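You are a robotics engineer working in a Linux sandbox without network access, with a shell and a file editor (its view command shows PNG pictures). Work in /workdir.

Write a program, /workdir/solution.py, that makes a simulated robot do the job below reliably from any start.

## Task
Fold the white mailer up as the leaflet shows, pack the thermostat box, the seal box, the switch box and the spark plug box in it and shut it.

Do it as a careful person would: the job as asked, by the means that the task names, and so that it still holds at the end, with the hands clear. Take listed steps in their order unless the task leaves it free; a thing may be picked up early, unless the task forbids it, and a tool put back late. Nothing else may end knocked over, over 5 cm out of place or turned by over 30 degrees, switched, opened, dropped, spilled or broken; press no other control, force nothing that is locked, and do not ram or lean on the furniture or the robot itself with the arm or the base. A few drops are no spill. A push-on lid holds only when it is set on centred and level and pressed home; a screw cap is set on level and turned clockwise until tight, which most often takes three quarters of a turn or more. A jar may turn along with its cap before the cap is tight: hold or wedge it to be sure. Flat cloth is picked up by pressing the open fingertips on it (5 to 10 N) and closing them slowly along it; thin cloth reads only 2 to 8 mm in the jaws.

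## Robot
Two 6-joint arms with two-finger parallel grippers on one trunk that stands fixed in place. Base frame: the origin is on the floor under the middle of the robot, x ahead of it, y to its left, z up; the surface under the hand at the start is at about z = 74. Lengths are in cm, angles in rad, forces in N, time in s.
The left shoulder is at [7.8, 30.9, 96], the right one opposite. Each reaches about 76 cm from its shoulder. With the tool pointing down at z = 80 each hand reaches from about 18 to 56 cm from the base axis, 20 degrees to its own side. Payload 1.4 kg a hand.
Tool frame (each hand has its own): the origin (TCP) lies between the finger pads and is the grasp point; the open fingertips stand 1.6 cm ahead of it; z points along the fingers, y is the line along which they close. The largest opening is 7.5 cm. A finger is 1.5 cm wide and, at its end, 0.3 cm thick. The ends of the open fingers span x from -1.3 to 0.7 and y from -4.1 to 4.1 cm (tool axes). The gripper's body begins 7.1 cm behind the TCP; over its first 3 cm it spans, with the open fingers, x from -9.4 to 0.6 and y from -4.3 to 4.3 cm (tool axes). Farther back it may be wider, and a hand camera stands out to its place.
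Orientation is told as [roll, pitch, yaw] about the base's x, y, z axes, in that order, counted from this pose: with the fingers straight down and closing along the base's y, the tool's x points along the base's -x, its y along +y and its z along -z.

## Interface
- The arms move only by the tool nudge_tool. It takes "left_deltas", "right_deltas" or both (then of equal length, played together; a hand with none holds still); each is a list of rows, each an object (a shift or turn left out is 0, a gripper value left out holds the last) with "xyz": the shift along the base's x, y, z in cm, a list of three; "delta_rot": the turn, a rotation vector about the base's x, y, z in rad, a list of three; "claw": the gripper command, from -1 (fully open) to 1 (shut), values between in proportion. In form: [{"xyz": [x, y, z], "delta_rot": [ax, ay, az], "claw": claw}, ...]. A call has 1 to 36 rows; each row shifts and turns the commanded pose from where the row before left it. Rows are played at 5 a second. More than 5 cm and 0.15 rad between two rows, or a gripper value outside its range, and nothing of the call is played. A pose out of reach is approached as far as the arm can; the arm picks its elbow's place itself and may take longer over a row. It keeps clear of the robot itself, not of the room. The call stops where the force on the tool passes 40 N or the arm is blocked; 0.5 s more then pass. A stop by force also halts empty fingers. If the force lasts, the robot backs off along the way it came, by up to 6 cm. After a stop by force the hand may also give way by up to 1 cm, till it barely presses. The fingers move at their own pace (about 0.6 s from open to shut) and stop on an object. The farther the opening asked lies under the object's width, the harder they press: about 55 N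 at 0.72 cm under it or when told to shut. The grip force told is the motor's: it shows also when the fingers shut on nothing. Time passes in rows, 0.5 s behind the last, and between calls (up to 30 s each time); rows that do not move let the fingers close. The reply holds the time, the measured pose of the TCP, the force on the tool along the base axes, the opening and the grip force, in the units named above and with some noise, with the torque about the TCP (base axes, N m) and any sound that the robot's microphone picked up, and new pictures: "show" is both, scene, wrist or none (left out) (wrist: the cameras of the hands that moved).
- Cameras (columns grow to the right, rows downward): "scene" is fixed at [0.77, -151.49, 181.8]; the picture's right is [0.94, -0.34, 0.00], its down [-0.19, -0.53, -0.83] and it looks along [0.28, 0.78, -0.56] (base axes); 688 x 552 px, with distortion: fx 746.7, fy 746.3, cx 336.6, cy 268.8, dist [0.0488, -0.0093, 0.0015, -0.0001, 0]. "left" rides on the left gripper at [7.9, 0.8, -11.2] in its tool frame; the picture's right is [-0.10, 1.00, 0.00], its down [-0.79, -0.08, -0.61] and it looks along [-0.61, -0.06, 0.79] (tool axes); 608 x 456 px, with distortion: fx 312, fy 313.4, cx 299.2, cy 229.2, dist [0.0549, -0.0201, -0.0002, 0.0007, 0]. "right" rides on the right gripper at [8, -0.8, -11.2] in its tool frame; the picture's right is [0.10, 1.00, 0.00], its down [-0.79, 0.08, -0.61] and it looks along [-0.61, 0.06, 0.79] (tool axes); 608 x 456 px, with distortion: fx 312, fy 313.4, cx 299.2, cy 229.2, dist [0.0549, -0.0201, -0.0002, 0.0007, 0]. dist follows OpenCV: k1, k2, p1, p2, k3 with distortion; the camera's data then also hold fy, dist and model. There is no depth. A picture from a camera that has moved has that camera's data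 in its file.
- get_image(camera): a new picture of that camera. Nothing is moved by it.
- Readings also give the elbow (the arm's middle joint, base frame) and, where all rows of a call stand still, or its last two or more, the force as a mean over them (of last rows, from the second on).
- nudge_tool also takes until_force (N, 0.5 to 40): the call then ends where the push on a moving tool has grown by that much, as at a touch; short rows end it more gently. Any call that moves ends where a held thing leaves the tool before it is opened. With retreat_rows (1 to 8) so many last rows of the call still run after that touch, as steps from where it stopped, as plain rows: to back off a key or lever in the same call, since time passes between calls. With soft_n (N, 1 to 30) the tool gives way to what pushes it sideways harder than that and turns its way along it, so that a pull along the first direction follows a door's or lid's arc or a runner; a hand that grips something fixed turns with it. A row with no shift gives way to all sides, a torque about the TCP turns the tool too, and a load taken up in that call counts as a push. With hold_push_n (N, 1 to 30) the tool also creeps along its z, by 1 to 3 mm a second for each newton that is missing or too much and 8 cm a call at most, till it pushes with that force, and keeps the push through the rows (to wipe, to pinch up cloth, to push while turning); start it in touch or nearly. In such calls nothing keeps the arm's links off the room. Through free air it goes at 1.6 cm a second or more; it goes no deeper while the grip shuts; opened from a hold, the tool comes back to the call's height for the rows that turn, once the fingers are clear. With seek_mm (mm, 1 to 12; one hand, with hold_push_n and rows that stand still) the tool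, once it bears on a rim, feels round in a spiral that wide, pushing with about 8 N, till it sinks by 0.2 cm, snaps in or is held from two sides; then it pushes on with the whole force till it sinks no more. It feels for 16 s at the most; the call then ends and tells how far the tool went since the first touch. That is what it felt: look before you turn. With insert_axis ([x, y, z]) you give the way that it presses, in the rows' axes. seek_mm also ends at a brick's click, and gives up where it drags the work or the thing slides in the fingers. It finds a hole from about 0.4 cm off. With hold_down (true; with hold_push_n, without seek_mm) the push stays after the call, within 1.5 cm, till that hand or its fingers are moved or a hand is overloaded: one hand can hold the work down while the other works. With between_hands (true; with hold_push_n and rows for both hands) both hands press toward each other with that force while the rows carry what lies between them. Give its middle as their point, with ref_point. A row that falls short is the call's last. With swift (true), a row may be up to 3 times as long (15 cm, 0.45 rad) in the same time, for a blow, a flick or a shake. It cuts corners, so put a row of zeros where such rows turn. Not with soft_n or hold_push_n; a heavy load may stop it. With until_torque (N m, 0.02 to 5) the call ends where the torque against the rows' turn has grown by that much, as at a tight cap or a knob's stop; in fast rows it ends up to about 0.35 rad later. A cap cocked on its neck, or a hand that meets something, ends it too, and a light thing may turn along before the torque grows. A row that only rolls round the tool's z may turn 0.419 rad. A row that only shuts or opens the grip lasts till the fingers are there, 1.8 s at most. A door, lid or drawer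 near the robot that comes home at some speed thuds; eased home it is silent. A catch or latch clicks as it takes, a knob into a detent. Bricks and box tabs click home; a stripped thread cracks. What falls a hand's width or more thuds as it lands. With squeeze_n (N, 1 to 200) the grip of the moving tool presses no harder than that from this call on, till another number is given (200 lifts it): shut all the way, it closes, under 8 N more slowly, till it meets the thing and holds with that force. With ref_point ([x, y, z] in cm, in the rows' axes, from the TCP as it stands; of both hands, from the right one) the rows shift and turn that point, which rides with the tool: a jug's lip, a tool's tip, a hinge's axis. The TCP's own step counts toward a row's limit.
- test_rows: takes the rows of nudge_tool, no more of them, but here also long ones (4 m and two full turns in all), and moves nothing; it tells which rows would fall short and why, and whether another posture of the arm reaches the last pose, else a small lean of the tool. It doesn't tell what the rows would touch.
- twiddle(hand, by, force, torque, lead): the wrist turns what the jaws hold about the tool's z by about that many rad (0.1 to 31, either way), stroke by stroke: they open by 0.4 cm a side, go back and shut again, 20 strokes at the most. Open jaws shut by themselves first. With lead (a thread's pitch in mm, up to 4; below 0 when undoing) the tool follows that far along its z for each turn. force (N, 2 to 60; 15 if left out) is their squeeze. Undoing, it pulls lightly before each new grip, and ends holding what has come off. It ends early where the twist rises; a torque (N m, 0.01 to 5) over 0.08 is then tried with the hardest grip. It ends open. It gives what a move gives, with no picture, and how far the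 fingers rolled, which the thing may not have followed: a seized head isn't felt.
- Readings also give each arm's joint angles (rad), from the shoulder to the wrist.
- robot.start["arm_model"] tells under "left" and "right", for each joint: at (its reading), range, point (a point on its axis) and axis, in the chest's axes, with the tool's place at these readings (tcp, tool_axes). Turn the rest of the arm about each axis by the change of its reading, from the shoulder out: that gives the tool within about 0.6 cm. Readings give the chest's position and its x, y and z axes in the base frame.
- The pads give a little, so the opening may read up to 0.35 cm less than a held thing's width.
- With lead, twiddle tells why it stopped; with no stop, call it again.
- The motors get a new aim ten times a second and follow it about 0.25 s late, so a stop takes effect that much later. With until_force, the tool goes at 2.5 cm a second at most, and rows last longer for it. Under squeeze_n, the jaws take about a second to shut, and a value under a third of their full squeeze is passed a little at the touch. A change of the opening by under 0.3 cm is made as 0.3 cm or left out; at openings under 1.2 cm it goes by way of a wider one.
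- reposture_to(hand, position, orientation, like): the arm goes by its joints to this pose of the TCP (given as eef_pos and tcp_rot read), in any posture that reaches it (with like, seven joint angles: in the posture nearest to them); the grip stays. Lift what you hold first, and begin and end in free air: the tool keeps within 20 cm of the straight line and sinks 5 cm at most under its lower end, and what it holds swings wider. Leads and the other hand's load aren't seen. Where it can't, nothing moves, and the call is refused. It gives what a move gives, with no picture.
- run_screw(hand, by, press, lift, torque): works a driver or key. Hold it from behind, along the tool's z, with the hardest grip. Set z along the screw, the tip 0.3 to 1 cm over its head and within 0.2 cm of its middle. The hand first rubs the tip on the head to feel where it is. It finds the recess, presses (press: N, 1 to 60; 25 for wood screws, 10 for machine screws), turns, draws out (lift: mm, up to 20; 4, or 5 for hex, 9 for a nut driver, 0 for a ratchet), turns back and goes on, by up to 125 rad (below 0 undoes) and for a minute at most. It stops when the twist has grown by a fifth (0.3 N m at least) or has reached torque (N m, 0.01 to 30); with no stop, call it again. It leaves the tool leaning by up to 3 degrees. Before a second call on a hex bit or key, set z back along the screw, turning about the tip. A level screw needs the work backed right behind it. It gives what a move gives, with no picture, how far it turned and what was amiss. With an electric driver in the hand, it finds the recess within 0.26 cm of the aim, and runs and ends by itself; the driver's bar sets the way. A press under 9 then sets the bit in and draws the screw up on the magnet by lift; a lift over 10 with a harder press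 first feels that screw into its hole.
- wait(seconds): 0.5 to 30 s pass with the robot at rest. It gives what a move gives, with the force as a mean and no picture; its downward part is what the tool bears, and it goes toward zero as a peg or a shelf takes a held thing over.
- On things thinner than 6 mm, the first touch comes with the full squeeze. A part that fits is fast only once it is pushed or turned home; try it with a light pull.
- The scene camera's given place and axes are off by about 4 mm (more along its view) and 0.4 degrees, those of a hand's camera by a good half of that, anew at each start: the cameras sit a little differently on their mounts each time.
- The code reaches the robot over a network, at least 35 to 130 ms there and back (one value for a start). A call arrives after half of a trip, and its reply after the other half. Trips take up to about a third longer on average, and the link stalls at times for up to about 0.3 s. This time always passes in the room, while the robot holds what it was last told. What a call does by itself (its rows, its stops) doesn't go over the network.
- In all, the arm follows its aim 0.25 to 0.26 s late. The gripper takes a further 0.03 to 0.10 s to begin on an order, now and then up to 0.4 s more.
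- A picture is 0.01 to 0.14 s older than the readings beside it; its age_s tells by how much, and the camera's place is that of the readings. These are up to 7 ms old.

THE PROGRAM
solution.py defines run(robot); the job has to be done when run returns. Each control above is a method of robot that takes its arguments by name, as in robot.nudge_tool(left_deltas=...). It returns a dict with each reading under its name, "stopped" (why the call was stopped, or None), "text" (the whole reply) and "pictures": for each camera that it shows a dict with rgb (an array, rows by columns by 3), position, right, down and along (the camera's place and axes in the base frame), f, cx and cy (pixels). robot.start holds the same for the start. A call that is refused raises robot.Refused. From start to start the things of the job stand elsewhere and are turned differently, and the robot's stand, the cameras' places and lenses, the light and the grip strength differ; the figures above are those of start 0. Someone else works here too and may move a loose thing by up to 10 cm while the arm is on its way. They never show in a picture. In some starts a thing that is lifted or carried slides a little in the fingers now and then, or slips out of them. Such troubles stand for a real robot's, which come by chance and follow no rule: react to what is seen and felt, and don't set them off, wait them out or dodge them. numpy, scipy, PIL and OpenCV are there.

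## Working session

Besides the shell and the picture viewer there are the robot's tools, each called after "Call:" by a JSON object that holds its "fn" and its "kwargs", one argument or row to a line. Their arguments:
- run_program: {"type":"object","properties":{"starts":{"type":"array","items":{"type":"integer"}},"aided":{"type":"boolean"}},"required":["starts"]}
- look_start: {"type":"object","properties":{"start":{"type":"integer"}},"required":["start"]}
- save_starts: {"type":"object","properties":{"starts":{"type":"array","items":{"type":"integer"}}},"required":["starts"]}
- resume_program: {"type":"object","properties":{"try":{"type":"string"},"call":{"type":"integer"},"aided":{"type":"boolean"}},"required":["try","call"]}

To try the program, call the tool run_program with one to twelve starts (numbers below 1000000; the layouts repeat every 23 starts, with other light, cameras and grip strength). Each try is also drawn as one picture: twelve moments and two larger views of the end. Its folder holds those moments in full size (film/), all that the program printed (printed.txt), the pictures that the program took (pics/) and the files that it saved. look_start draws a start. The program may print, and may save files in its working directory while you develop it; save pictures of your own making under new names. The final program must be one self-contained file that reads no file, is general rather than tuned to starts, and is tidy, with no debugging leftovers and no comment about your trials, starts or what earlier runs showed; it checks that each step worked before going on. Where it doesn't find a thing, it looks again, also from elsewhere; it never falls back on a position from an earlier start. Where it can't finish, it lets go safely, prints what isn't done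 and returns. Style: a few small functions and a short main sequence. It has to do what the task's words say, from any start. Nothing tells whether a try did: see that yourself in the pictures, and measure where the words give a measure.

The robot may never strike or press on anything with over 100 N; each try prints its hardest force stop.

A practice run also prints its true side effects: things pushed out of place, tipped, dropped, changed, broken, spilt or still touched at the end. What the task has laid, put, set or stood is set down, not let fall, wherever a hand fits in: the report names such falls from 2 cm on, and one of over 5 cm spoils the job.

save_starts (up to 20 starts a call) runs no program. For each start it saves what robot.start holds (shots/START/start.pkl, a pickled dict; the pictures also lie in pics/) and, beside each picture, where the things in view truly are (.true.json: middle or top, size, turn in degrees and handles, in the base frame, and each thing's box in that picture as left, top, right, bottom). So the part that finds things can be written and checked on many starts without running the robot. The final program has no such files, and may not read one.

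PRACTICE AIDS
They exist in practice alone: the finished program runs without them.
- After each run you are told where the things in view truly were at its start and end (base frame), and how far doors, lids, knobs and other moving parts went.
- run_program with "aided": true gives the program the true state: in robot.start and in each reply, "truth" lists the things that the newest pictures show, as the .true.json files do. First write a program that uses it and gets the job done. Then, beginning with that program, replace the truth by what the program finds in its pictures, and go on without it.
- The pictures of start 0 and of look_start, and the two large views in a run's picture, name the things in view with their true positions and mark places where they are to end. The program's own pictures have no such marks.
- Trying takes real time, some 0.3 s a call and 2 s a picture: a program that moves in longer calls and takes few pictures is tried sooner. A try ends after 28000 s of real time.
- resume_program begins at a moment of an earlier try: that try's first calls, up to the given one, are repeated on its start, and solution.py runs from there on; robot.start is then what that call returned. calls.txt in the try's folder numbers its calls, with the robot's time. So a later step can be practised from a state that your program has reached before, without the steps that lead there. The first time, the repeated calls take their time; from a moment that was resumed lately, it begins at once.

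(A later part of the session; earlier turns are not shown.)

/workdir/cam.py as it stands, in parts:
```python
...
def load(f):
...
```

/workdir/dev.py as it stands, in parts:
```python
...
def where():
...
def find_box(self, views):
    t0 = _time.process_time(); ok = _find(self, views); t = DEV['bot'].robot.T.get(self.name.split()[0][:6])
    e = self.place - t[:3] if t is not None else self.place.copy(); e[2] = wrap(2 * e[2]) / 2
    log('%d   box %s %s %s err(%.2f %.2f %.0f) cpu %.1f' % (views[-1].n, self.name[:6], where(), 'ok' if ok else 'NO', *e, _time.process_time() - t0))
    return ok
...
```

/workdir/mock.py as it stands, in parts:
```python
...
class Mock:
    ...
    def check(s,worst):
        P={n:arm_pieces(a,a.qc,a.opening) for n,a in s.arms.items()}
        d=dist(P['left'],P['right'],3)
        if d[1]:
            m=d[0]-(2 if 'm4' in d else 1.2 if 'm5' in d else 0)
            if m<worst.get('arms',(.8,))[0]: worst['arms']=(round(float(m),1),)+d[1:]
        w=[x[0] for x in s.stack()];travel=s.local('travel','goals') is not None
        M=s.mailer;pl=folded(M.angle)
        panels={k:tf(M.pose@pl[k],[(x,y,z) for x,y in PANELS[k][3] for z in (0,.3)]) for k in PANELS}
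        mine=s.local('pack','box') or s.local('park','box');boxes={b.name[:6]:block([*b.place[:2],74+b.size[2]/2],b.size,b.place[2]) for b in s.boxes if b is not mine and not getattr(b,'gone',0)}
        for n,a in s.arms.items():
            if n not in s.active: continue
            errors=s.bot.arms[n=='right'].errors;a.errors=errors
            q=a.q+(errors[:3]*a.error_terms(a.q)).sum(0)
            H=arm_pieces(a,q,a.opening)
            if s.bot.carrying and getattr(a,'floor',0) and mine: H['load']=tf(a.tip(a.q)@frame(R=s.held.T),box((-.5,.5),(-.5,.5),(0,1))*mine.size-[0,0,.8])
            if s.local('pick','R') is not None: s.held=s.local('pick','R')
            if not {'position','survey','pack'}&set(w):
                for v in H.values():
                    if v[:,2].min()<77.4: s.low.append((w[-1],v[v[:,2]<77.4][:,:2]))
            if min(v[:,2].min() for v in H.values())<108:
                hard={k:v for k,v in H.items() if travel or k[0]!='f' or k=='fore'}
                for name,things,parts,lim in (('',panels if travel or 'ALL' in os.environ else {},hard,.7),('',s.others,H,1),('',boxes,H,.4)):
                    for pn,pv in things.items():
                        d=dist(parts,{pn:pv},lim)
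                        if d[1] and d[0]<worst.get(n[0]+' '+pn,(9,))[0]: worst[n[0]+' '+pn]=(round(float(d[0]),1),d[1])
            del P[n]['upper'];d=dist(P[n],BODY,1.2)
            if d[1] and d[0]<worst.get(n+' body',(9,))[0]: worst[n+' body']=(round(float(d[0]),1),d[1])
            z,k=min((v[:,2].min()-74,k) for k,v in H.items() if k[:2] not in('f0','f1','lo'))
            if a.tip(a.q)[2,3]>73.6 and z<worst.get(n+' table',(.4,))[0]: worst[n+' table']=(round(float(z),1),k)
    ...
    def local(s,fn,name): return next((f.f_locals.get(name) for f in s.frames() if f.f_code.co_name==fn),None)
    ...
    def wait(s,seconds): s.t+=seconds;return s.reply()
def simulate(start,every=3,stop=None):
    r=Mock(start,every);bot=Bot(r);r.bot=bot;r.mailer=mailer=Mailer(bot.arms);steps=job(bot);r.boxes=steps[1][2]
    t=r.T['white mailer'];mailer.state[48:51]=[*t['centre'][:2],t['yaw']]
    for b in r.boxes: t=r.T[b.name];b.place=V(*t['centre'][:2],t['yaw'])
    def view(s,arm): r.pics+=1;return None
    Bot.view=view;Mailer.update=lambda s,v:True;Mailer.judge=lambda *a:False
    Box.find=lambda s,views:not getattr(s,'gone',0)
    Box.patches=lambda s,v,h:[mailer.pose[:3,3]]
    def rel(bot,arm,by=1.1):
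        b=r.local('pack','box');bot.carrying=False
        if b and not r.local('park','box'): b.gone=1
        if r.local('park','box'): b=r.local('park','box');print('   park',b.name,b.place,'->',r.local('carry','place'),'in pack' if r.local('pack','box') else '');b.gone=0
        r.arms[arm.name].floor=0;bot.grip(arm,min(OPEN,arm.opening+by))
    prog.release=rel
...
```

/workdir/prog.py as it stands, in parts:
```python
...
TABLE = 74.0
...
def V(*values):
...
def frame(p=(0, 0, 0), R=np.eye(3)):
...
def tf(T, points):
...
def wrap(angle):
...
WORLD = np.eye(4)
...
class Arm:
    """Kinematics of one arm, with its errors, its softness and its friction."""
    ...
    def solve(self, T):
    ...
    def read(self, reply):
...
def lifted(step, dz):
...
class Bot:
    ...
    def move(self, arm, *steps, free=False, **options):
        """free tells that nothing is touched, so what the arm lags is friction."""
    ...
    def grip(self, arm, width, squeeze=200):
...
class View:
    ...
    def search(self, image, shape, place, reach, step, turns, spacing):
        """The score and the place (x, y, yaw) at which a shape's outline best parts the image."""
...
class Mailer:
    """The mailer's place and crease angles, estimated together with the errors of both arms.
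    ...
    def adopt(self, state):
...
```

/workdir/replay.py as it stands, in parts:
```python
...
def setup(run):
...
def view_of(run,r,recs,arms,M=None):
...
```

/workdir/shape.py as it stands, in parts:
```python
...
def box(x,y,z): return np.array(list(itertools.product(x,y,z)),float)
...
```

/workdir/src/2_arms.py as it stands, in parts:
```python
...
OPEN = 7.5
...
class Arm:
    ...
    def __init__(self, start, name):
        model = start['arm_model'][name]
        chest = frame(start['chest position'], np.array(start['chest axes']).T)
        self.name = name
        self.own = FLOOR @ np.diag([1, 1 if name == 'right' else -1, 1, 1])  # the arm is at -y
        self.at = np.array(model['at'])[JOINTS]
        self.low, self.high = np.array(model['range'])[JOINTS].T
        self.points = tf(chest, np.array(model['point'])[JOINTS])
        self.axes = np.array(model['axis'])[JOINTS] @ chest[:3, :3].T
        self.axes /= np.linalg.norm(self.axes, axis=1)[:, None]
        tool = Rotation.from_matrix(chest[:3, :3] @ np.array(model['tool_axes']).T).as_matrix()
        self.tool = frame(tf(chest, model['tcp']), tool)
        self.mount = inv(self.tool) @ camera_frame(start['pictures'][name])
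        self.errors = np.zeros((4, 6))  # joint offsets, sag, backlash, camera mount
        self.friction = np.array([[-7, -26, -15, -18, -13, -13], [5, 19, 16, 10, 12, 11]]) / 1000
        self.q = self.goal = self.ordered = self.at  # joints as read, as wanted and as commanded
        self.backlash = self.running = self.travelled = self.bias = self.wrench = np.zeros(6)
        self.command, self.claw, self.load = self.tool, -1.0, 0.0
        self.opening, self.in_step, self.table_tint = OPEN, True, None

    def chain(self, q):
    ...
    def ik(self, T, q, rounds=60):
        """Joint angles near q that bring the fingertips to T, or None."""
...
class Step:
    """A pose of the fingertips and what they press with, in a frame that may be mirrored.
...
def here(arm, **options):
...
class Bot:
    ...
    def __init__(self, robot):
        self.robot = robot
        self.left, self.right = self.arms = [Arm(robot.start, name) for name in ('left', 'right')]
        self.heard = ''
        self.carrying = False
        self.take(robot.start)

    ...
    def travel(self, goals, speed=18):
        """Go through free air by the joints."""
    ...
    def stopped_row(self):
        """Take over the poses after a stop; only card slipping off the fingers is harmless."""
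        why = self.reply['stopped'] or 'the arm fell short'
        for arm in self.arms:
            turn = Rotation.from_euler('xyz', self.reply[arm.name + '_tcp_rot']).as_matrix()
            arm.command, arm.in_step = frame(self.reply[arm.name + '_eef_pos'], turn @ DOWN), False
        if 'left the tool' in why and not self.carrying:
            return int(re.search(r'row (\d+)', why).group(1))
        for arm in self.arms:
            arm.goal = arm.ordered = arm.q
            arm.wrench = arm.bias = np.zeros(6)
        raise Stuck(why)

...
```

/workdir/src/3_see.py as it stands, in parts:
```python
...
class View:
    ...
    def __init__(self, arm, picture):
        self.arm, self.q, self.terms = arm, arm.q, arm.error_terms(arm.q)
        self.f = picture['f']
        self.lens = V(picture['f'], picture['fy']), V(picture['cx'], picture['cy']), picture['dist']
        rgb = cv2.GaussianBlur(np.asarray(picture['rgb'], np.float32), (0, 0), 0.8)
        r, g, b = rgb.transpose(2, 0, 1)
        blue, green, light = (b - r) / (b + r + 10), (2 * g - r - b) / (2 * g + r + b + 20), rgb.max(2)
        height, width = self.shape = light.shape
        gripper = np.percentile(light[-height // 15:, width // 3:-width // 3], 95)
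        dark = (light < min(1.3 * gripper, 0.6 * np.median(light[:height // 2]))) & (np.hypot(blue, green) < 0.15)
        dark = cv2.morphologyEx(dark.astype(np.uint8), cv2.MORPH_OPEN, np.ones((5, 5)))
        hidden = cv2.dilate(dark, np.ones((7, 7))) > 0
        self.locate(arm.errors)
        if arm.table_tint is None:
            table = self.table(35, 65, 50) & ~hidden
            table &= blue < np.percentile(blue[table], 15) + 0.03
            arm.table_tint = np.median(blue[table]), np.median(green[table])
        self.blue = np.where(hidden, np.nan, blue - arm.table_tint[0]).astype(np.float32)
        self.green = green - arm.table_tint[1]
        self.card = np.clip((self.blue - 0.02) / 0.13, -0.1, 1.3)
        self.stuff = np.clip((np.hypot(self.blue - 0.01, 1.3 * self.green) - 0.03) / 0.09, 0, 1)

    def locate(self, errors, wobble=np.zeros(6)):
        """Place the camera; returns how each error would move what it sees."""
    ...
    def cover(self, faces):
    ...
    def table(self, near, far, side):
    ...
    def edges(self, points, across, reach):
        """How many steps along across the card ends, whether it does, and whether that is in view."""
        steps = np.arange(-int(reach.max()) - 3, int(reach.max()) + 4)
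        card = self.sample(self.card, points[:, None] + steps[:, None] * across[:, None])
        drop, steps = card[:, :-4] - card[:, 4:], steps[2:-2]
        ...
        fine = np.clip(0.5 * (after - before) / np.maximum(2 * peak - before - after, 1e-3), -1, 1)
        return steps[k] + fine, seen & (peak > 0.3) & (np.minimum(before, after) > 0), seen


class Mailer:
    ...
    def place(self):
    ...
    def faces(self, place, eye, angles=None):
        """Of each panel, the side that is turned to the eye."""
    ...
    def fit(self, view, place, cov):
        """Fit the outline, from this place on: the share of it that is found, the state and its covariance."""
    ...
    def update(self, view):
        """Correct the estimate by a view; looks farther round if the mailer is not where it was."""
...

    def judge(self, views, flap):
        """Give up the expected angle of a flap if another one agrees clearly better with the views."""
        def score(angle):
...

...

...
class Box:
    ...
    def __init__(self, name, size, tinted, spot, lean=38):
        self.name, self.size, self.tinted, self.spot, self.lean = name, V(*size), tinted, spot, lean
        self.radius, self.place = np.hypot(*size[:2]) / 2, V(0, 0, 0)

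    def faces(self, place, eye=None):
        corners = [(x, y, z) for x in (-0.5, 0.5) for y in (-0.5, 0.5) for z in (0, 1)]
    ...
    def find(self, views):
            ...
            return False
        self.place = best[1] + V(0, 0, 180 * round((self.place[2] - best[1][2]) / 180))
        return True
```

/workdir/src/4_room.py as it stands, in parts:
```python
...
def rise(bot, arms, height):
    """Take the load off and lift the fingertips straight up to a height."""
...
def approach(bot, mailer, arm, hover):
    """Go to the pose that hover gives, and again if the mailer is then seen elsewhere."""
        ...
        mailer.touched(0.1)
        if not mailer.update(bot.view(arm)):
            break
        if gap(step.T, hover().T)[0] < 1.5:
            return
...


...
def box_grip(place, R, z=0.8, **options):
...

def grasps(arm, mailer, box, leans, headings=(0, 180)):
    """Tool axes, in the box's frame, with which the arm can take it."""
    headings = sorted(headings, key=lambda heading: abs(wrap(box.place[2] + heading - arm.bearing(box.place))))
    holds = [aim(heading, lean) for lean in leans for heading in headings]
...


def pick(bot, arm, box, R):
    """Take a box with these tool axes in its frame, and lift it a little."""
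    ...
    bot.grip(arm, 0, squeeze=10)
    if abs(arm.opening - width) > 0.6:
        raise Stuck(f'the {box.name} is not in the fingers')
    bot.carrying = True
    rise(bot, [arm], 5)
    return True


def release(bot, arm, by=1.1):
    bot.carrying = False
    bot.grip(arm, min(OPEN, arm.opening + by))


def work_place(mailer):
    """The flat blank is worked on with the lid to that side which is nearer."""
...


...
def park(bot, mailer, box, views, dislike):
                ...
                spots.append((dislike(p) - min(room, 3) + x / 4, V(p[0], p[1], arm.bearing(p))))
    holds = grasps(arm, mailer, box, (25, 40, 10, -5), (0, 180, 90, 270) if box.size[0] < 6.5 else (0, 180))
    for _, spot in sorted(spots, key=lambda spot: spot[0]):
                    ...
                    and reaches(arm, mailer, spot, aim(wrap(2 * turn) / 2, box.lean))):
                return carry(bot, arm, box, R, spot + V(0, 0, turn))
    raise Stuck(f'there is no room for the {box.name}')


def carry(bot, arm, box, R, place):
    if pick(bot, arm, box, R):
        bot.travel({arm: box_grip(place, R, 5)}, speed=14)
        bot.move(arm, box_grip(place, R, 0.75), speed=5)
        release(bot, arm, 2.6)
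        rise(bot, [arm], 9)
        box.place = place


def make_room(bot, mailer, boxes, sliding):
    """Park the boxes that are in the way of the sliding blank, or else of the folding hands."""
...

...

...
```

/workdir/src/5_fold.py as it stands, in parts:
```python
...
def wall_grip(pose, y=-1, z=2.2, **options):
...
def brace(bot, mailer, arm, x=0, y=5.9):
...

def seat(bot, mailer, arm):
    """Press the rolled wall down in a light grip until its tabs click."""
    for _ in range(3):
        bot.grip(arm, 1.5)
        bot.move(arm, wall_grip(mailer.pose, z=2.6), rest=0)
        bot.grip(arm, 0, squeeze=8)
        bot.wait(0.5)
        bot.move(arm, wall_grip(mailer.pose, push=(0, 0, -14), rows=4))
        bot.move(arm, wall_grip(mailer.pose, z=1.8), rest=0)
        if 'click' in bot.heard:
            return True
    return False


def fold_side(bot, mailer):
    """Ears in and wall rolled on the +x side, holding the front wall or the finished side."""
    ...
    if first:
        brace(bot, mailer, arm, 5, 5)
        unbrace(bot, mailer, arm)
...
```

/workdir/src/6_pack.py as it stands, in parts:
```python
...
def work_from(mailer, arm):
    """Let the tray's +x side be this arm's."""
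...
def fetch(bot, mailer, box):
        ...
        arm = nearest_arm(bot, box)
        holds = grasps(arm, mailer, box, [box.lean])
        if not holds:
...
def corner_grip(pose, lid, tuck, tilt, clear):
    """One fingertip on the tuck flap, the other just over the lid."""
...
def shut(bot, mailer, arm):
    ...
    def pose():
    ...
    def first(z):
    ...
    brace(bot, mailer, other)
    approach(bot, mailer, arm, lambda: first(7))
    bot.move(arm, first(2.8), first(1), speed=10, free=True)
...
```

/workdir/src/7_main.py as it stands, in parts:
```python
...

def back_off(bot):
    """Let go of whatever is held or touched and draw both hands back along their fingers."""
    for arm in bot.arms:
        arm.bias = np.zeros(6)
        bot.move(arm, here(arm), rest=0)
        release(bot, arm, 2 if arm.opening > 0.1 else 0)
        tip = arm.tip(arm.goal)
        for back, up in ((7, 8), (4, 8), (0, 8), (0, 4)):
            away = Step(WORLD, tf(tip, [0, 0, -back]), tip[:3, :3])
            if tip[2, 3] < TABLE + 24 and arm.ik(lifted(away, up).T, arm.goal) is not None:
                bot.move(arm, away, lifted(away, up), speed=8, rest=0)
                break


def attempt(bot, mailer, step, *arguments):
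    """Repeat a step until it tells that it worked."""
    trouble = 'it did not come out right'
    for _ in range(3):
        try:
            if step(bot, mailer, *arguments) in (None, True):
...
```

View /tmp/a.png

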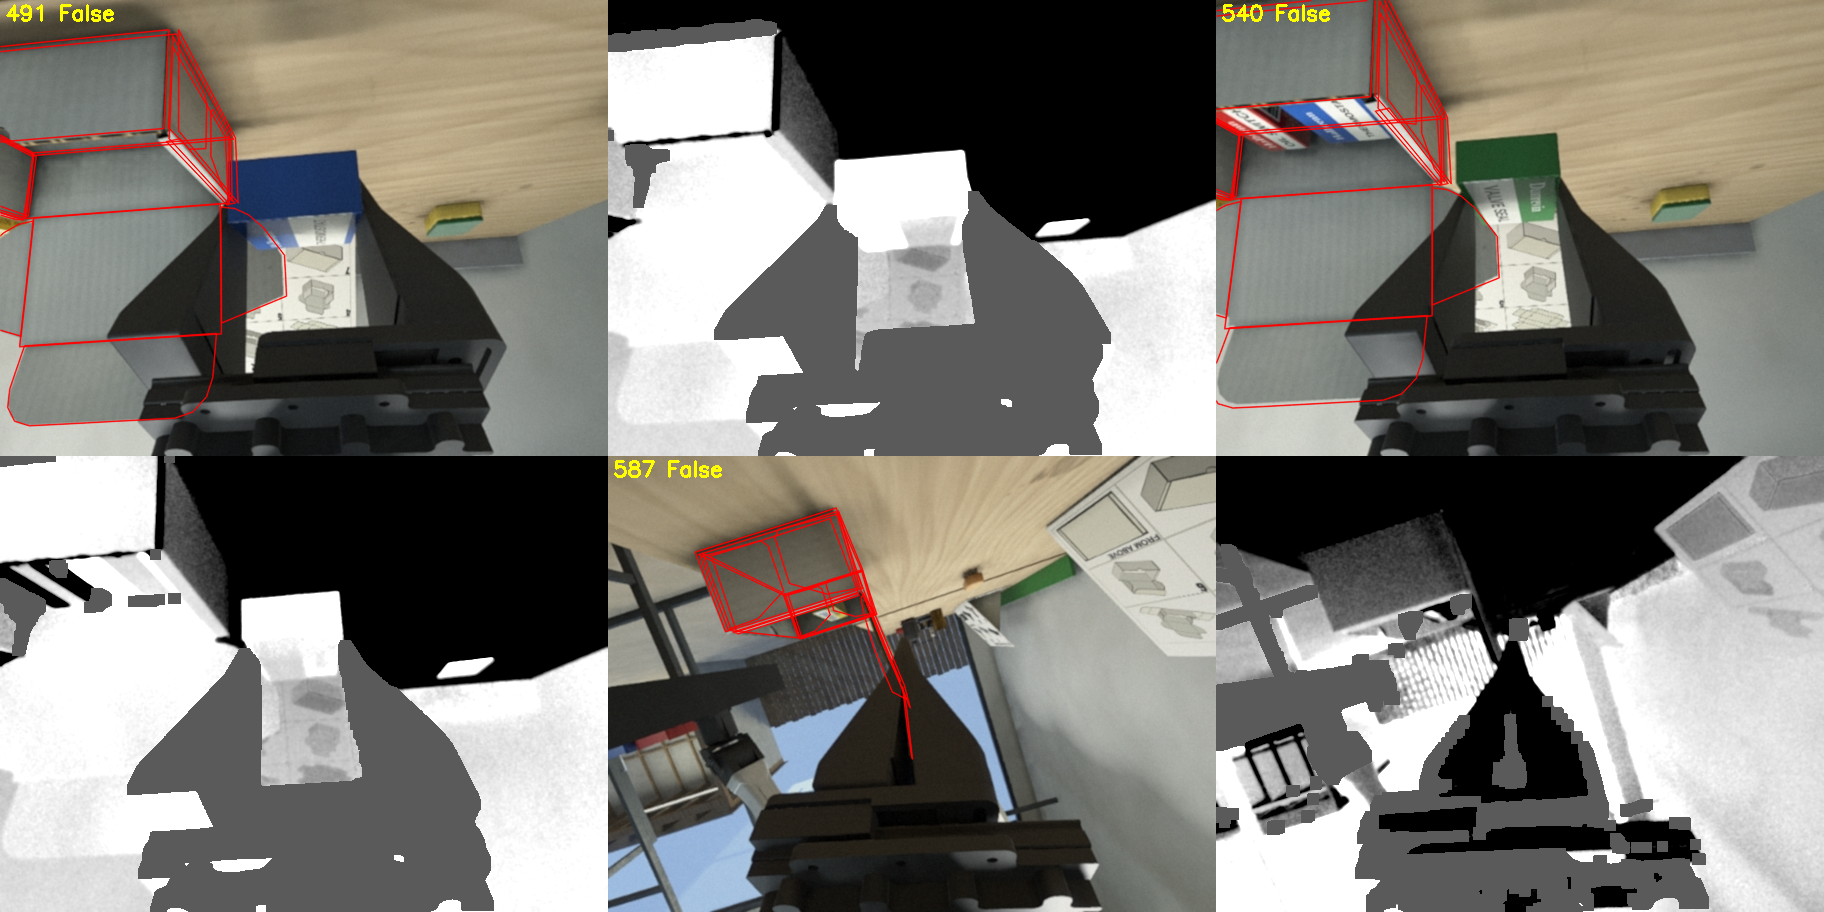

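```bash
cd /workdir && cat > ev.py <<'E'
import sys,collections
from replay import *
out=collections.defaultdict(list)
for run in sys.argv[1:]:
    run=glob.glob('runs/'+run+'*')[0];arms,M,recs=setup(run)
    for r in recs:
        w=r['where']
        if 'scan' in w or 'pick' in w or r['n']<4 or 'M' not in r['T']: continue
        if 'survey' in w and r['n']%3: continue
        v=view_of(run,r,recs,arms,M)
        t=r['T']['M'][:3];e0=M.place-t;e0[2]=wrap(e0[2])
        if abs(e0[:2]).max()>3: continue
        sh,st,cov=M.fit(v,M.place,M.cov);e=(st[48:51]-t) if st is not None else e0;e[2]=wrap(e[2])
        key='>'.join(x.split(':')[0] for x in w.split('>') if not x.startswith(('approach','position','fold_ears')))
        out[key].append((sh,*e))
for k,a in out.items():
    a=np.array(a);print('%-34s n%3d share min %.2f med %.2f  err %s sd %s'%(k,len(a),a[:,0].min(),np.median(a[:,0]),a[:,1:].mean(0),a[:,1:].std(0)))
E
python3 ev.py 054_start14 052_start14 > /tmp/e0; python3 - <<'E'
p='src/3_see.py';s=open(p).read()
s=s.replace("& (np.hypot(blue, green) < 0.15)","& (blue < 0.15) & (abs(green) < 0.09)")
s=s.replace("""        self.card = np.clip((self.blue - 0.02) / 0.13, -0.1, 1.3)
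""","""        printed = cv2.dilate(np.uint8((self.blue > 0.33) | (abs(self.green) > 0.08)), np.ones((7, 7))) > 0
        self.card = np.where(printed, np.nan, np.clip((self.blue - 0.01) / 0.11, -0.1, 1.2))
""")
s=s.replace("(peak > 0.3)","(peak > 0.2)")
open(p,'w').write(s)
E
./build; python3 ev.py 054_start14 052_start14 > /tmp/e1; paste -d'\n' /tmp/e0 /tmp/e1 | awk 'NR%2==1{print;next}{sub(/^[^ ]+ +/,"");printf "%35s%s\n","",$0}'
```

```text
fold_side>take_front               n  4 share min 0.55 med 0.84  err [ 0.24  0.17 -0.01] sd [0.18 0.03 0.28]
                                   n  4 share min 0.58 med 0.84  err [0.24 0.17 0.01] sd [0.18 0.03 0.3 ]
fold_side                          n  5 share min 0.61 med 0.77  err [ 0.27  0.13 -0.26] sd [0.11 0.19 0.4 ]
                                   n  5 share min 0.55 med 0.77  err [ 0.29  0.11 -0.26] sd [0.11 0.19 0.39]
fold_side>fold_in                  n  6 share min 0.65 med 0.72  err [0.26 0.   0.35] sd [0.09 0.03 0.93]
                                   n  6 share min 0.61 med 0.71  err [0.26 0.05 0.33] sd [0.09 0.05 0.91]
fold_side>roll                     n  5 share min 0.47 med 0.78  err [ 0.2   0.21 -0.12] sd [0.09 0.22 0.42]
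                                   n  5 share min 0.56 med 0.76  err [ 0.19  0.2  -0.28] sd [0.11 0.25 0.63]
fold_side>look                     n 10 share min 0.49 med 0.80  err [0.23 0.25 0.44] sd [0.14 0.41 0.58]
                                   n 10 share min 0.54 med 0.78  err [0.26 0.11 0.39] sd [0.18 0.11 0.5 ]
fold_side>take_wall                n  1 share min 0.48 med 0.48  err [ 0.26 -0.01  0.18] sd [0. 0. 0.]
                                   n  1 share min 0.71 med 0.71  err [0.26 0.02 0.01] sd [0. 0. 0.]
look                               n 18 share min 0.68 med 0.88  err [0.25 0.28 0.24] sd [0.18 0.17 1.06]
                                   n 18 share min 0.69 med 0.89  err [0.23 0.27 0.26] sd [0.2  0.17 1.11]
pack                               n  4 share min 0.19 med 0.39  err [ 0.38  0.17 -0.19] sd [0.16 0.02 0.11]
                                   n  4 share min 0.52 med 0.63  err [ 0.32  0.14 -0.6 ] sd [0.09 0.07 0.58]
pack>look                          n  8 share min 0.69 med 0.78  err [ 0.38  0.13 -0.2 ] sd [0.07 0.11 0.6 ]
                                   n  8 share min 0.73 med 0.75  err [0.4  0.12 0.03] sd [0.09 0.11 0.65]
fold_wing>take_tuck                n  3 share min 0.76 med 0.76  err [0.2  0.21 0.18] sd [0.05 0.03 0.29]
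                                   n  3 share min 0.65 med 0.78  err [0.2  0.22 0.23] sd [0.05 0.03 0.37]
fold_wing>fold_in                  n  3 share min 0.24 med 0.28  err [ 0.13  0.2  -0.43] sd [0.06 0.03 0.66]
                                   n  3 share min 0.63 med 0.66  err [ 0.15  0.35 -0.23] sd [0.06 0.   0.43]
survey                             n  4 share min 0.83 med 0.87  err [ 0.17  0.42 -0.58] sd [0.1  0.1  0.18]
                                   n  4 share min 0.82 med 0.87  err [ 0.17  0.42 -0.57] sd [0.1  0.1  0.17]
drag                               n  3 share min 0.82 med 0.88  err [ 0.13  0.41 -0.48] sd [0.04 0.17 0.31]
                                   n  3 share min 0.82 med 0.88  err [ 0.13  0.41 -0.48] sd [0.05 0.17 0.32]
fold_back>peel                     n  7 share min 0.75 med 0.79  err [ 0.3   0.36 -0.02] sd [0.08 0.17 0.13]
                                   n  7 share min 0.80 med 0.85  err [ 0.29  0.36 -0.06] sd [0.07 0.18 0.15]
fold_back                          n  1 share min 0.83 med 0.83  err [ 0.04  0.15 -0.47] sd [0. 0. 0.]
                                   n  1 share min 0.84 med 0.84  err [ 0.25  0.2  -1.02] sd [0. 0. 0.]
fold_back>slide_under              n  1 share min 0.80 med 0.80  err [ 0.14 -0.02 -0.42] sd [0. 0. 0.]
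                                   n  1 share min 0.81 med 0.81  err [ 0.14 -0.02 -0.33] sd [0. 0. 0.]
fold_back>look                     n  2 share min 0.81 med 0.86  err [0.42 0.31 0.09] sd [0.12 0.13 0.08]
                                   n  2 share min 0.83 med 0.87  err [0.42 0.29 0.04] sd [0.12 0.13 0.06]
fold_front                         n  1 share min 0.88 med 0.88  err [ 0.35  0.25 -0.31] sd [0. 0. 0.]
                                   n  1 share min 0.81 med 0.81  err [ 0.36  0.26 -0.37] sd [0. 0. 0.]
fold_front>slide_under             n  1 share min 0.81 med 0.81  err [0.27 0.24 0.1 ] sd [0. 0. 0.]
                                   n  1 share min 0.80 med 0.80  err [ 0.28  0.28 -0.32] sd [0. 0. 0.]
fold_front>look                    n  2 share min 0.80 med 0.84  err [ 0.46  0.21 -0.2 ] sd [0.03 0.05 0.05]
                                   n  2 share min 0.84 med 0.87  err [ 0.46  0.2  -0.22] sd [0.03 0.05 0.04]
```

```bash
cd /workdir && python3 - <<'E'
p='src/3_see.py';s=open(p).read()
s=s.replace('''    def judge(self, views, flap):''','''    def missing(self, view):
        """Whether the view shows bare table where the mailer should be."""
        view.locate(view.arm.errors)
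        card = view.card[view.cover(self.faces(self.place, view.eye)) & view.table(20, 80, 70)]
        return np.sum(card < 0.12) > 0.12 * np.isfinite(card).sum()

    def judge(self, views, flap):''')
s=s.replace("""        self.radius, self.place = np.hypot(*size[:2]) / 2, V(0, 0, 0)
""","""        self.radius, self.place = np.hypot(*size[:2]) / 2, V(0, 0, 0)
        self.period = 90 if size[0] - size[1] < 0.5 else 180  # the turn after which it looks the same
""")
s=s.replace("V(0, 0, 180 * round((self.place[2] - best[1][2]) / 180))","V(0, 0, self.period * round((self.place[2] - best[1][2]) / self.period))")
open(p,'w').write(s)
p='src/4_room.py';s=open(p).read()
s=s.replace("""        if not mailer.update(bot.view(arm)):
            break
""","""        view = bot.view(arm)
        if not mailer.update(view) and mailer.missing(view):
            break
""")
s=s.replace('''def grasps(arm, mailer, box, leans, headings=(0, 180)):
    """Tool axes, in the box's frame, with which the arm can take it."""
    headings = sorted(headings, key''','''def grasps(arm, mailer, box, leans, period):
    """Tool axes, in the box's frame, with which the arm can take it."""
    headings = sorted(range(0, 360, period), key''')
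s=s.replace("(0, 180, 90, 270) if box.size[0] < 6.5 else (0, 180))","90 if box.size[0] < 6.5 else 180)")
s=s.replace("if abs(arm.opening - width) > 0.6:","if abs(arm.opening - width) > 0.8:")
open(p,'w').write(s)
p='src/6_pack.py';s=open(p).read()
s=s.replace("grasps(arm, mailer, box, [box.lean])","grasps(arm, mailer, box, [box.lean], box.period)")
open(p,'w').write(s)
p='src/5_fold.py';s=open(p).read()
a=s.index('def seat(');b=s.index('def fold_side(')
s=s[:a]+'''def seat(bot, mailer, arm):
    """Stroke the rolled wall down in a light grip until its tab clicks."""
    for squeeze, press in ((7, 14), (7, 18), (12, 22), (7, 18), (16, 24), (12, 22)):
        bot.grip(arm, 1.5)
        bot.move(arm, wall_grip(mailer.pose, z=2.8), rest=0)
        bot.grip(arm, 0.9 - squeeze / 60, squeeze)
        bot.wait(0.5)
        bot.move(arm, wall_grip(mailer.pose, push=(0, 0, -press), rows=4))
        bot.move(arm, wall_grip(mailer.pose, z=1.8), rest=0)
        if 'click' in bot.heard:
            return True
    return False


'''+s[b:]
s=s.replace("brace(bot, mailer, arm, 5, 5)","brace(bot, mailer, arm, 6, 5.2)")
open(p,'w').write(s)
p='dev.py';s=open(p).read()
s=s.replace("e[2] = wrap(2 * e[2]) / 2","e[2] = (e[2] + self.period / 2) % self.period - self.period / 2")
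open(p,'w').write(s)
E
sed -i 's/Mailer.update=lambda s,v:True;/Mailer.update=lambda s,v:True;Mailer.missing=lambda s,v:False;/' mock.py
STOP='' CK=runs/054_start14/ck11.pkl ./build dev
```

```text
call 580
```

Call:
{"fn": "resume_program", "kwargs": {
  "try": "054_start14",
  "call": 580,
  "aided": true
}}

```text
start 14: the program ran to its end; ended at 1073 s after 109 calls; force stops 0; side effects: none; picture: runs/055_start14/film.png
truly, at the start (base frame, cm): white mailer middle [49.8, 8.1, 74.1], turned 179.0 degrees; thermostat box middle [64.9, 26.3, 75.3], turned -122.0 degrees; white mailer inside top [49.8, 7.7, 74.3], turned 179.0 degrees; seal box middle [46.7, 40.5, 74.9], turned 47.0 degrees; switch box middle [53.3, -39.1, 75.3], turned -143.0 degrees; spark plug box middle [57.4, -27.2, 75.1], turned -175.0 degrees; white mailer right inner wall middle [31.6, 8.6, 74.1], turned to -0.0 degrees (shut 90.0, open 0.0); white mailer right wall top middle [34.8, 8.5, 74.1], turned to -0.0 degrees (shut 90.0, open 0.0); white mailer right front ear middle [39.2, 16.3, 74.1], turned to -0.0 degrees (shut 90.0, open 0.0); white mailer right outer wall middle [38.0, 8.4, 74.1], turned to -0.0 degrees (shut 90.0, open 0.0); white mailer right back ear middle [38.8, 0.5, 74.1], turned to 0.0 degrees (shut 90.0, open 0.0); white mailer front wall middle [50.0, 16.1, 74.1], turned to 0.0 degrees (shut 90.0, open 0.0); white mailer right lid wing middle [39.6, -7.6, 74.1], turned to 0.0 degrees (shut 90.0, open 0.0); white mailer back wall middle [49.6, 0.0, 74.1], turned to -0.0 degrees (shut 90.0, open 0.0); white mailer lid middle [49.4, -7.8, 74.1], turned to -0.0 degrees (shut 90.0, open 0.0); white mailer left front ear middle [60.7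, 15.8, 74.1], turned to -0.0 degrees (shut 90.0, open 0.0)
truly, at the end (base frame, cm): white mailer middle [35.4, 2.3, 74.1], turned -90.0 degrees; thermostat box middle [37.1, 5.2, 75.6], turned 179.0 degrees; white mailer inside top [35.8, 2.3, 74.3], turned -90.0 degrees; seal box middle [37.2, 6.5, 77.8], turned -3.0 degrees; switch box middle [37.2, -0.9, 75.6], turned 180.0 degrees; spark plug box middle [36.9, -0.9, 78.0], turned -92.0 degrees; white mailer left lid wing middle [37.9, 9.7, 84.7], turned to 97.3 degrees (shut 90.0, open 0.0); white mailer tuck flap middle [37.6, 2.3, 91.6], turned to 41.6 degrees (shut 90.0, open 0.0); white mailer right lid wing middle [38.0, -5.6, 84.7], turned to 85.7 degrees (shut 90.0, open 0.0); white mailer left wall top middle [35.4, 10.8, 80.0], turned to 82.8 degrees (shut 90.0, open 0.0); white mailer right wall top middle [35.5, -6.2, 80.0], turned to 79.8 degrees (shut 90.0, open 0.0); white mailer lid middle [40.0, 2.3, 84.9], turned to 6.6 degrees (shut 90.0, open 0.0); white mailer left outer wall middle [35.4, 11.1, 77.1], turned to 89.6 degrees (shut 90.0, open 0.0); white mailer left inner wall middle [35.4, 10.4, 77.2], turned to 96.5 degrees (shut 90.0, open 0.0); white mailer left front ear middle [32.5, 10.8, 76.9], turned to 89.4 degrees (shut 90.0, open 0.0); white mailer right outer wall middle [35.5, -6.6, 77.1], turned to 89.6 degrees (shut 90.0, open 0.0)
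truly, parts that move: white mailer right inner wall turns from 90 (shut) to 0 (open) degrees: -0 at the start, -0 to 110.3 on the way, 99.4 at the end; white mailer right wall top turns from 90 (shut) to 0 (open) degrees: -0 at the start, -0 to 98.3 on the way, 79.8 at the end; white mailer right front ear turns from 90 (shut) to 0 (open) degrees: -0 at the start, -6 to 154.2 on the way, 89.5 at the end; white mailer right outer wall turns from 90 (shut) to 0 (open) degrees: -0 at the start, -0.4 to 90.4 on the way, 89.6 at the end; white mailer right back ear turns from 90 (shut) to 0 (open) degrees: 0 at the start, -32 to 148.7 on the way, 89.5 at the end; white mailer front wall turns from 90 (shut) to 0 (open) degrees: 0 at the start, 0 to 89.9 on the way, 89.5 at the end; white mailer right lid wing turns from 90 (shut) to 0 (open) degrees: 0 at the start, -5.6 to 148.4 on the way, 85.7 at the end; white mailer back wall turns from 90 (shut) to 0 (open) degrees: -0 at the start, -0 to 94.2 on the way, 90.6 at the end
Stopped: a pose is out of reach. Not done: shut the lid
```

```bash
cd /workdir && ./L 055 14 '^## 11' 'STUCK' | grep -v 'look:.*travel' | cut -c1-165
```

```text
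## 11 fold the left wing (call 580)
581 take_tuck:1351>approach>travel R(2.3 5.2 24.9)e(-0.2 0.3 0.1)F(4 -6 -3)o5.01 | M(40.6 -0.4 -93 z0.1 t0) thermo(41.6 2.6 178 z1.6 t0) seal(41.6 3.9 -4 z3.8 t0) sw
582   see r take_tuck:1351>approach 0.79 ok err(0.27 0.17 -0.1) sd 0.19 -wing 6/0
583 take_tuck:1352 R(2.4 5.4 16.8)e(-0.1 0.1 -0.6)F(-2 4 0)o5.01
584 take_tuck:1353>grip R(2.3 5.7 16.9)e(-0.2 0.3 -0.6)F(-1 3 0)o0.23
585 take_tuck:1356 R(2.3 5.5 16.8)e(-0.2 0.2 -0.6)F(-2 3 10)o0.23
586 fold_in:1214>approach>travel L(18.8 6.9 10.8)e(0.2 0.1 -0.1)F(-0 -1 1)o0.00
587   see l fold_in:1214>approach 0.63 ok err(0.23 0.37 -0.4) sd 0.20 lid -8/-3 +wing 6/0
588 fold_in:1215 L(11.6 7.6 11.1)e(0.1 0.2 0.4)F(-0 2 0)o0.00
589 fold_in:1216>sweep L(11.6 6.1 11.1)e(0.1 0.1 0.2)F(0 4 -2)o0.00 | Lw=9 
590 fold_in:1216>sweep L(11.4 4.5 11.3)e(0.3 0.2 0.1)F(2 4 -1)o0.00 | Lw=28 
591 fold_in:1216>sweep L(10.3 3.0 11.4)e(0.2 -0.1 0.0)F(2 3 -1)o0.00 | Lw=52 
592 fold_in:1216>sweep L(8.7 2.3 11.5)e(0.2 -0.1 0.0)F(2 3 -2)o0.00 | Lw=75 
593 fold_in:1216>sweep L(7.3 2.4 11.4)e(0.4 0.0 -0.1)F(4 -4 2)o0.00 | Lw=102 
594 fold_in:1216>sweep L(5.6 2.9 11.6)e(-0.0 -0.0 0.2)F(4 -3 1)o0.00 | Lw=136 
595 fold_in:1216>sweep L(4.4 4.4 11.5)e(-0.0 0.2 0.4)F(2 -4 0)o0.00 | Lw=169 
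596 fold_in:1216>sweep>wait
597 fold_in:1217 L(17.0 2.2 12.2)e(0.3 0.7 0.6)F(-1 3 -2)o0.00 | Lw=98 
598 leave_tuck:1362 R(2.4 5.7 17.0)e(-0.2 0.3 -0.5)F(-1 2 0)o0.23
599 leave_tuck:1363>grip R(2.4 5.7 16.9)e(-0.2 0.3 -0.5)F(-1 3 1)o4.03
600 leave_tuck:1364 R(2.5 5.8 25.0)e(0.0 0.3 0.2)F(2 -5 -3)o4.03
602   see l look:810 0.73 ok err(0.27 0.40 -0.3) sd 0.18 +wing 87/98
603   see r look:810 0.79 ok err(0.27 0.29 -0.3) sd 0.15 
## 12 fold the right wing (call 603)
604 take_tuck:1351>approach>travel L(2.5 4.4 24.7)e(0.0 -0.1 0.0)F(2 -5 -1)o4.97
605   see l take_tuck:1351>approach 0.70 ok err(0.41 0.22 0.0) sd 0.19 back 83/90 lid 9/-3 tuck 10/16
606 take_tuck:1352 L(2.5 5.2 17.9)e(-0.0 0.1 0.5)F(-0 -0 2)o4.97
607 take_tuck:1353>grip L(2.3 5.3 17.9)e(-0.0 0.2 0.4)F(1 -1 2)o0.23
608 take_tuck:1356 L(2.4 5.7 17.6)e(-0.1 0.6 0.2)F(0 -0 11)o0.23 | T=21 Lid=-7 
609 fold_in:1214>approach>travel R(18.7 7.2 10.9)e(0.1 0.1 -0.1)F(-0 1 2)o0.00
610   see r fold_in:1214>approach 0.54/0.29 ok err(0.07 0.07 -0.0) sd 0.21 back 86/90 lid 9/-7 tuck 10/22
611 fold_in:1215 R(12.2 6.9 10.8)e(0.7 0.2 -0.3)F(4 4 -1)o0.00 | Rw=-6 
612 fold_in:1216>sweep R(12.4 5.9 10.9)e(1.0 0.6 -0.1)F(6 4 2)o0.00 | Rw=7 
613 fold_in:1216>sweep R(12.2 4.6 11.0)e(1.0 0.6 0.2)F(7 3 2)o0.00 | Rw=23 
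614 fold_in:1216>sweep R(10.2 2.3 10.6)e(-0.6 -0.7 -0.2)F(2 4 -0)o0.00 | Rw=62 
615 fold_in:1216>sweep R(8.0 1.3 10.7)e(-0.5 -0.3 -0.0)F(0 3 -1)o0.00 | Rw=91 
616 fold_in:1216>sweep R(6.2 1.6 10.5)e(0.1 -0.2 -0.2)F(4 -4 1)o0.00 | Rw=113 
617 fold_in:1216>sweep R(4.7 2.6 10.6)e(-0.2 -0.2 -0.2)F(4 -4 1)o0.00 | Rw=135 
618 fold_in:1216>sweep R(4.5 3.6 10.7)e(0.1 -0.1 -0.2)F(2 -4 0)o0.00 | Rw=147 T=25 
619 fold_in:1216>sweep R(4.5 3.7 10.6)e(0.1 0.0 -0.2)F(1 -2 -0)o0.00
620 fold_in:1216>sweep>wait
621 fold_in:1217 R(16.8 0.9 10.7)e(0.1 0.2 0.0)F(-2 2 -2)o0.00 | Rw=86 
622 leave_tuck:1362 L(2.5 6.4 17.7)e(-0.2 1.2 0.3)F(-1 -1 4)o0.23
623 leave_tuck:1363>grip L(2.7 6.1 17.5)e(0.1 0.8 0.1)F(1 -1 0)o4.03 | T=21 Lid=-4 
624 leave_tuck:1364 L(2.5 2.8 24.8)e(-0.0 0.2 0.2)F(1 1 -2)o4.03
626   see l look:810 0.66 ok err(0.15 -0.01 -0.0) sd 0.19 back 85/89 lid 3/-4 tuck 10/21
627   see r look:810 0.76 ok err(0.18 0.04 -0.1) sd 0.15 back 85/89 lid 2/-4 tuck 10/21
## 13 fold the tuck flap (call 627)
628 fold_tuck:1379>take_tuck:1351>approach>travel L(2.6 4.7 24.8)e(0.1 -0.5 -0.0)F(3 -5 -2)o5.01
629   see l fold_tuck:1379>take_tuck:1351>approach 0.67 ok err(0.12 0.02 -0.1) sd 0.19 tuck 10/21
630 fold_tuck:1379>take_tuck:1352 L(2.5 6.0 17.6)e(-0.0 -0.1 0.1)F(-2 -0 1)o5.01
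631 fold_tuck:1379>take_tuck:1353>grip L(2.2 6.1 17.7)e(-0.1 0.1 0.2)F(-1 1 5)o0.23 | T=13 
632 fold_tuck:1379>take_tuck:1356 L(2.3 6.7 17.3)e(-0.2 0.6 -0.2)F(0 -4 10)o0.23 | T=19 Lid=-10 
633 fold_tuck:1380>brace:1198>travel R(-16.4 6.9 5.7)e(-0.4 0.1 -0.3)F(1 -6 1)o0.00
634 fold_tuck:1380>brace:1199 R(0.4 5.6 2.2)e(0.4 -0.3 -0.8)F(1 7 -2)o0.00
635 fold_tuck:1381 L(2.1 6.4 15.6)e(-0.4 -0.0 -0.2)F(0 -2 6)o0.23 | M(40.5 -0.2 -93 z0.7 t7) thermo(41.6 2.7 178 z2.1 t7) seal(41.9 4.0 -4 z4.3 t7) switch(41.6 -3.4 
636 fold_tuck:1383>wait
637 fold_tuck:1385 L(2.4 4.8 17.1)e(-0.1 -0.1 0.2)F(1 -1 0)o0.23 | M(41.0 -0.3 -93 z0.1 t0) thermo(42.0 2.6 177 z1.6 t0) seal(42.1 3.9 -4 z3.8 t0) switch(42.0 -3.4 1
638 fold_tuck:1386>leave_tuck:1362 L(2.3 4.7 17.0)e(-0.1 -0.1 0.2)F(-1 -0 0)o0.23
639 fold_tuck:1386>leave_tuck:1363>grip L(2.2 4.6 17.0)e(-0.2 -0.1 0.2)F(1 -1 -2)o4.03
640 fold_tuck:1386>leave_tuck:1364 L(1.8 -0.3 23.2)e(-0.7 0.5 1.6)F(-3 2 2)o4.03
641 fold_tuck:1387>unbrace:1203 R(-15.2 7.0 6.4)e(-0.2 0.2 -0.6)F(-1 -0 -2)o0.00 | M(40.7 -0.3 -93 z0.1 t0) thermo(41.7 2.6 178 z1.6 t0) seal(41.8 4.0 -4 z3.8 t0) sw
643   see l fold_tuck:1389>look:810 0.59/0.56 ok err(0.17 0.30 0.3) sd 0.43 
644   see r fold_tuck:1389>look:810 0.71 ok err(0.22 0.27 -0.0) sd 0.17 
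## 14 shut the lid (call 644)
645 shut:1415>brace:1198>travel R(-16.4 7.2 5.8)e(-0.4 0.4 -0.2)F(-0 -5 1)o0.00
646 shut:1415>brace:1199 R(0.4 5.5 2.2)e(0.4 -0.4 -0.8)F(1 7 -1)o0.00
STUCK shut:1416>approach>travel a pose is out of reach
```

```bash
cd /workdir && grep -E '^(635|637) ' runs/055_start14/log.txt | cut -d'|' -f2 | sed -E 's/(thermo|seal|switch|spark)\([^)]*\)//g'; cat > /tmp/t.py <<'E'
import sys;sys.path.insert(0,'/workdir')
from replay import *
ck=pickle.load(open('runs/055_start14/ck14.pkl','rb'))
arms=[Arm(ck['start'],n) for n in ('left','right')]
for a,d in zip(arms,ck['arms']): a.__dict__.update(d)
M=Mailer(arms);M.__dict__.update(ck['mailer']);M.adopt(M.state);arm=arms[0];work_from(M,arm)
print(M.place,{k:round(v) for k,v in M.angle.items()})
for z in (0,3,5,7):
    st=lifted(corner_grip(M.pose@frame([0,-.4,-.3]), 0, max(M.angle['tuck'], 40), 0, 1.2), z)
    print(z,st.T[:3,3],st.w,arm.solve(st.T))
E
python3 /tmp/t.py; sed -n '/^def close/,$p' old/v1_f2.py | cut -c1-200 | head -40; grep -n "^def " old/v1_f2.py
```

```text
 M(40.5 -0.2 -93 z0.7 t7)     T=96 
 M(41.0 -0.3 -93 z0.1 t0)     T=55 Lid=-3 
[ 40.92  -0.03 -93.01] {'front': 90, 'back': 87, 'lid': 1, 'tuck': 54, '+front ear': 91, '+back ear': 90, '+outer': 87, '+top': 84, '+inner': 97, '+wing': 95, '-front ear': 90, '-back ear': 90, '-outer': 88, '-top': 83, '-inner': 97, '-wing': 87}
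0 [44.93 -0.24 91.84] 4.166203221962189 [ 0.57  0.74  1.    1.16  1.14 -0.93]
3 [44.93 -0.24 94.84] 4.166203221962189 [ 0.57  0.77  0.83  1.3   1.14 -0.93]
5 [44.93 -0.24 96.84] 4.166203221962189 [ 0.57  0.81  0.68  1.41  1.14 -0.93]
7 [44.93 -0.24 98.84] 4.166203221962189 None
def close(bot,L,R,S):
    B,A=sided(bot,S,L);expect(bot,B,A,('T','Lid','Rw','Lw'));N=S['B']
    B=B@frame([0,-.4,-.3]);first=corner(B,0,max(A['T'],40),0,clear=1.2)
    bot.move(L,lifted(first,2.8),lifted(first,1),speed=12,free=True)
    def go(tag,st,**kw):
        bot.firm({L:[st],R:[backstop(N,5.8)]},speed=5,**kw);T=inv(B)@L.tip();m=np.sign(np.linalg.det(B))
        state(bot,'%s f %s r %s op %.2f F %s R %.1f'%(tag,tf(T,[0,m*L.opening/2,0])[1:],tf(T,[0,-m*L.opening/2,0])[1:],L.opening,(B[:3,:3].T@L.force)[1:],tf(inv(N),R.tip()[:3,3])[1]))
    for lid,T,tilt,clear in ((1,70,0,.8),(4,92,0,.4),(9,108,3,.3),(22,112,10,.3),(38,114,17,.3),(50,115,22,.3),(58,115,24,.3)):
        go(lid,corner(B,lid,T,tilt,clear=clear,F=Rx(lid)@V(0,-2,0)),squeeze_n=25)
    pair=lambda y,z,tilt,w,P=0:Step(B,V(0,y,z),Rx(tilt)@aim(180,28),V(0,0,-P),w,1,rows=3)
    for args in ((-4.2,7.1,20,4.2,2),(-4.4,6.9,17,3.7,3),(-5.9,7,8,5.2,3),(-6.5,6,3,5.2,4)): go('fun',pair(*args))
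    L.bias*=0;R.bias*=0
    top=lambda P:Step(B,V(0,-1.3,6.1),Rx(3)@aim(180,28),V(0,0,-P),5.2,-1,rows=3)
    for P in (8,15,22,0):
        bot.move(L,top(P),speed=4,squeeze_n=200);state(bot,'press %s'%err(bot,L,B))
    bot.move(L,lifted(top(0),9),speed=5);state(bot,'up')
    bot.move(R,backstop(N,6.8,2),backstop(N,6.8,11,8),speed=10)
    bot.travel({a:rest_step(a) for a in (L,R)});bot.wait(5);refresh(bot,S)
1:def corner(B,lid,T,tilt,b=3.6,clear=.3,w=None,**k):
6:def backstop(B,y=5.9,x=0,z=3,**k): return Step(B,V(x,y,z),aim(195,55,-90),w=0,**k)
7:def tuck(bot,L,R,S):
15:def close(bot,L,R,S):
```

```bash
cd /workdir && python3 - <<'E'
p='src/6_pack.py';s=open(p).read()
s=s.replace("approach(bot, mailer, arm, lambda: first(7))","approach(bot, mailer, arm, lambda: first(4.5))")
open(p,'w').write(s)
p='src/7_main.py';s=open(p).read()
a=s.index('def back_off(');b=s.index('def attempt(')
s=s[:a]+'''def back_off(bot):
    """Put back a box that is held, let go of the card and draw both hands back along their fingers."""
    for arm in bot.arms:
        arm.bias = np.zeros(6)
        bot.move(arm, here(arm), rest=0)
        if arm.load_from is not None:
            rise(bot, [arm], 9.5)
            set_down(bot, arm, arm.load_from)
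        elif arm.opening > 0.1:
            release(bot, arm, 2)
        tip = arm.tip(arm.goal)
        for back in (16, 12, 8, 4):
            away = Step(WORLD, tf(tip, [0, 0, -back]) + V(0, 0, back / 8), tip[:3, :3])
            if away.T[2, 3] < TABLE + 27 and arm.ik(away.T, arm.goal) is not None:
                bot.move(arm, away, speed=8, rest=0)
                break


'''+s[b:]
open(p,'w').write(s)
p='src/4_room.py';s=open(p).read()
s=s.replace("    bot.carrying = True\n","    arm.load_from = box_grip(box.place, R)\n").replace("    bot.carrying = False\n","    arm.load_from = None\n")
a=s.index('def carry(');b=s.index('def make_room(')
s=s[:a]+s[b:]
s=s.replace('''                return carry(bot, arm, box, R, spot + V(0, 0, turn))
''','''                if pick(bot, arm, box, R):
                    box.place = spot + V(0, 0, turn)
                    set_down(bot, arm, box_grip(box.place, R))
                return
''')
s=s.replace('''def work_place(''','''def set_down(bot, arm, grip):
    bot.travel({arm: lifted(grip, 4.2)}, speed=14)
    bot.move(arm, lifted(grip, -0.05), speed=5)
    release(bot, arm, 2.6)
    rise(bot, [arm], 9)


def work_place(''')
open(p,'w').write(s)
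p='src/2_arms.py';s=open(p).read()
s=s.replace("        self.carrying = False\n","")
s=s.replace("self.opening, self.in_step, self.table_tint = OPEN, True, None","self.opening, self.in_step, self.table_tint = OPEN, True, None\n        self.load_from = None  # where the box in the fingers was taken")
s=s.replace("""        if 'left the tool' in why and not self.carrying:
            return int(re.search(r'row (\\d+)', why).group(1))
        for arm in self.arms:
""","""        slipped = 'left the tool' in why
        if slipped and not any(arm.load_from for arm in self.arms):
            return int(re.search(r'row (\\d+)', why).group(1))
        for arm in self.arms:
            arm.load_from = None if slipped else arm.load_from
""")
open(p,'w').write(s)
import re
for p in ('src/2_arms.py','src/4_room.py','src/7_main.py'):
    s=open(p).read().replace('load_from','taken_at');open(p,'w').write(s)
p='mock.py';s=open(p).read()
s=s.replace("s.bot.carrying and","s.bot.arms[n=='right'].taken_at and").replace("bot.carrying=False","arm.taken_at=None").replace("b.place,'->',r.local('carry','place'),","'->',b.place,")
open(p,'w').write(s)
E
STOP='' CK=runs/055_start14/ck14.pkl ./build dev
```

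```text
call 644
```

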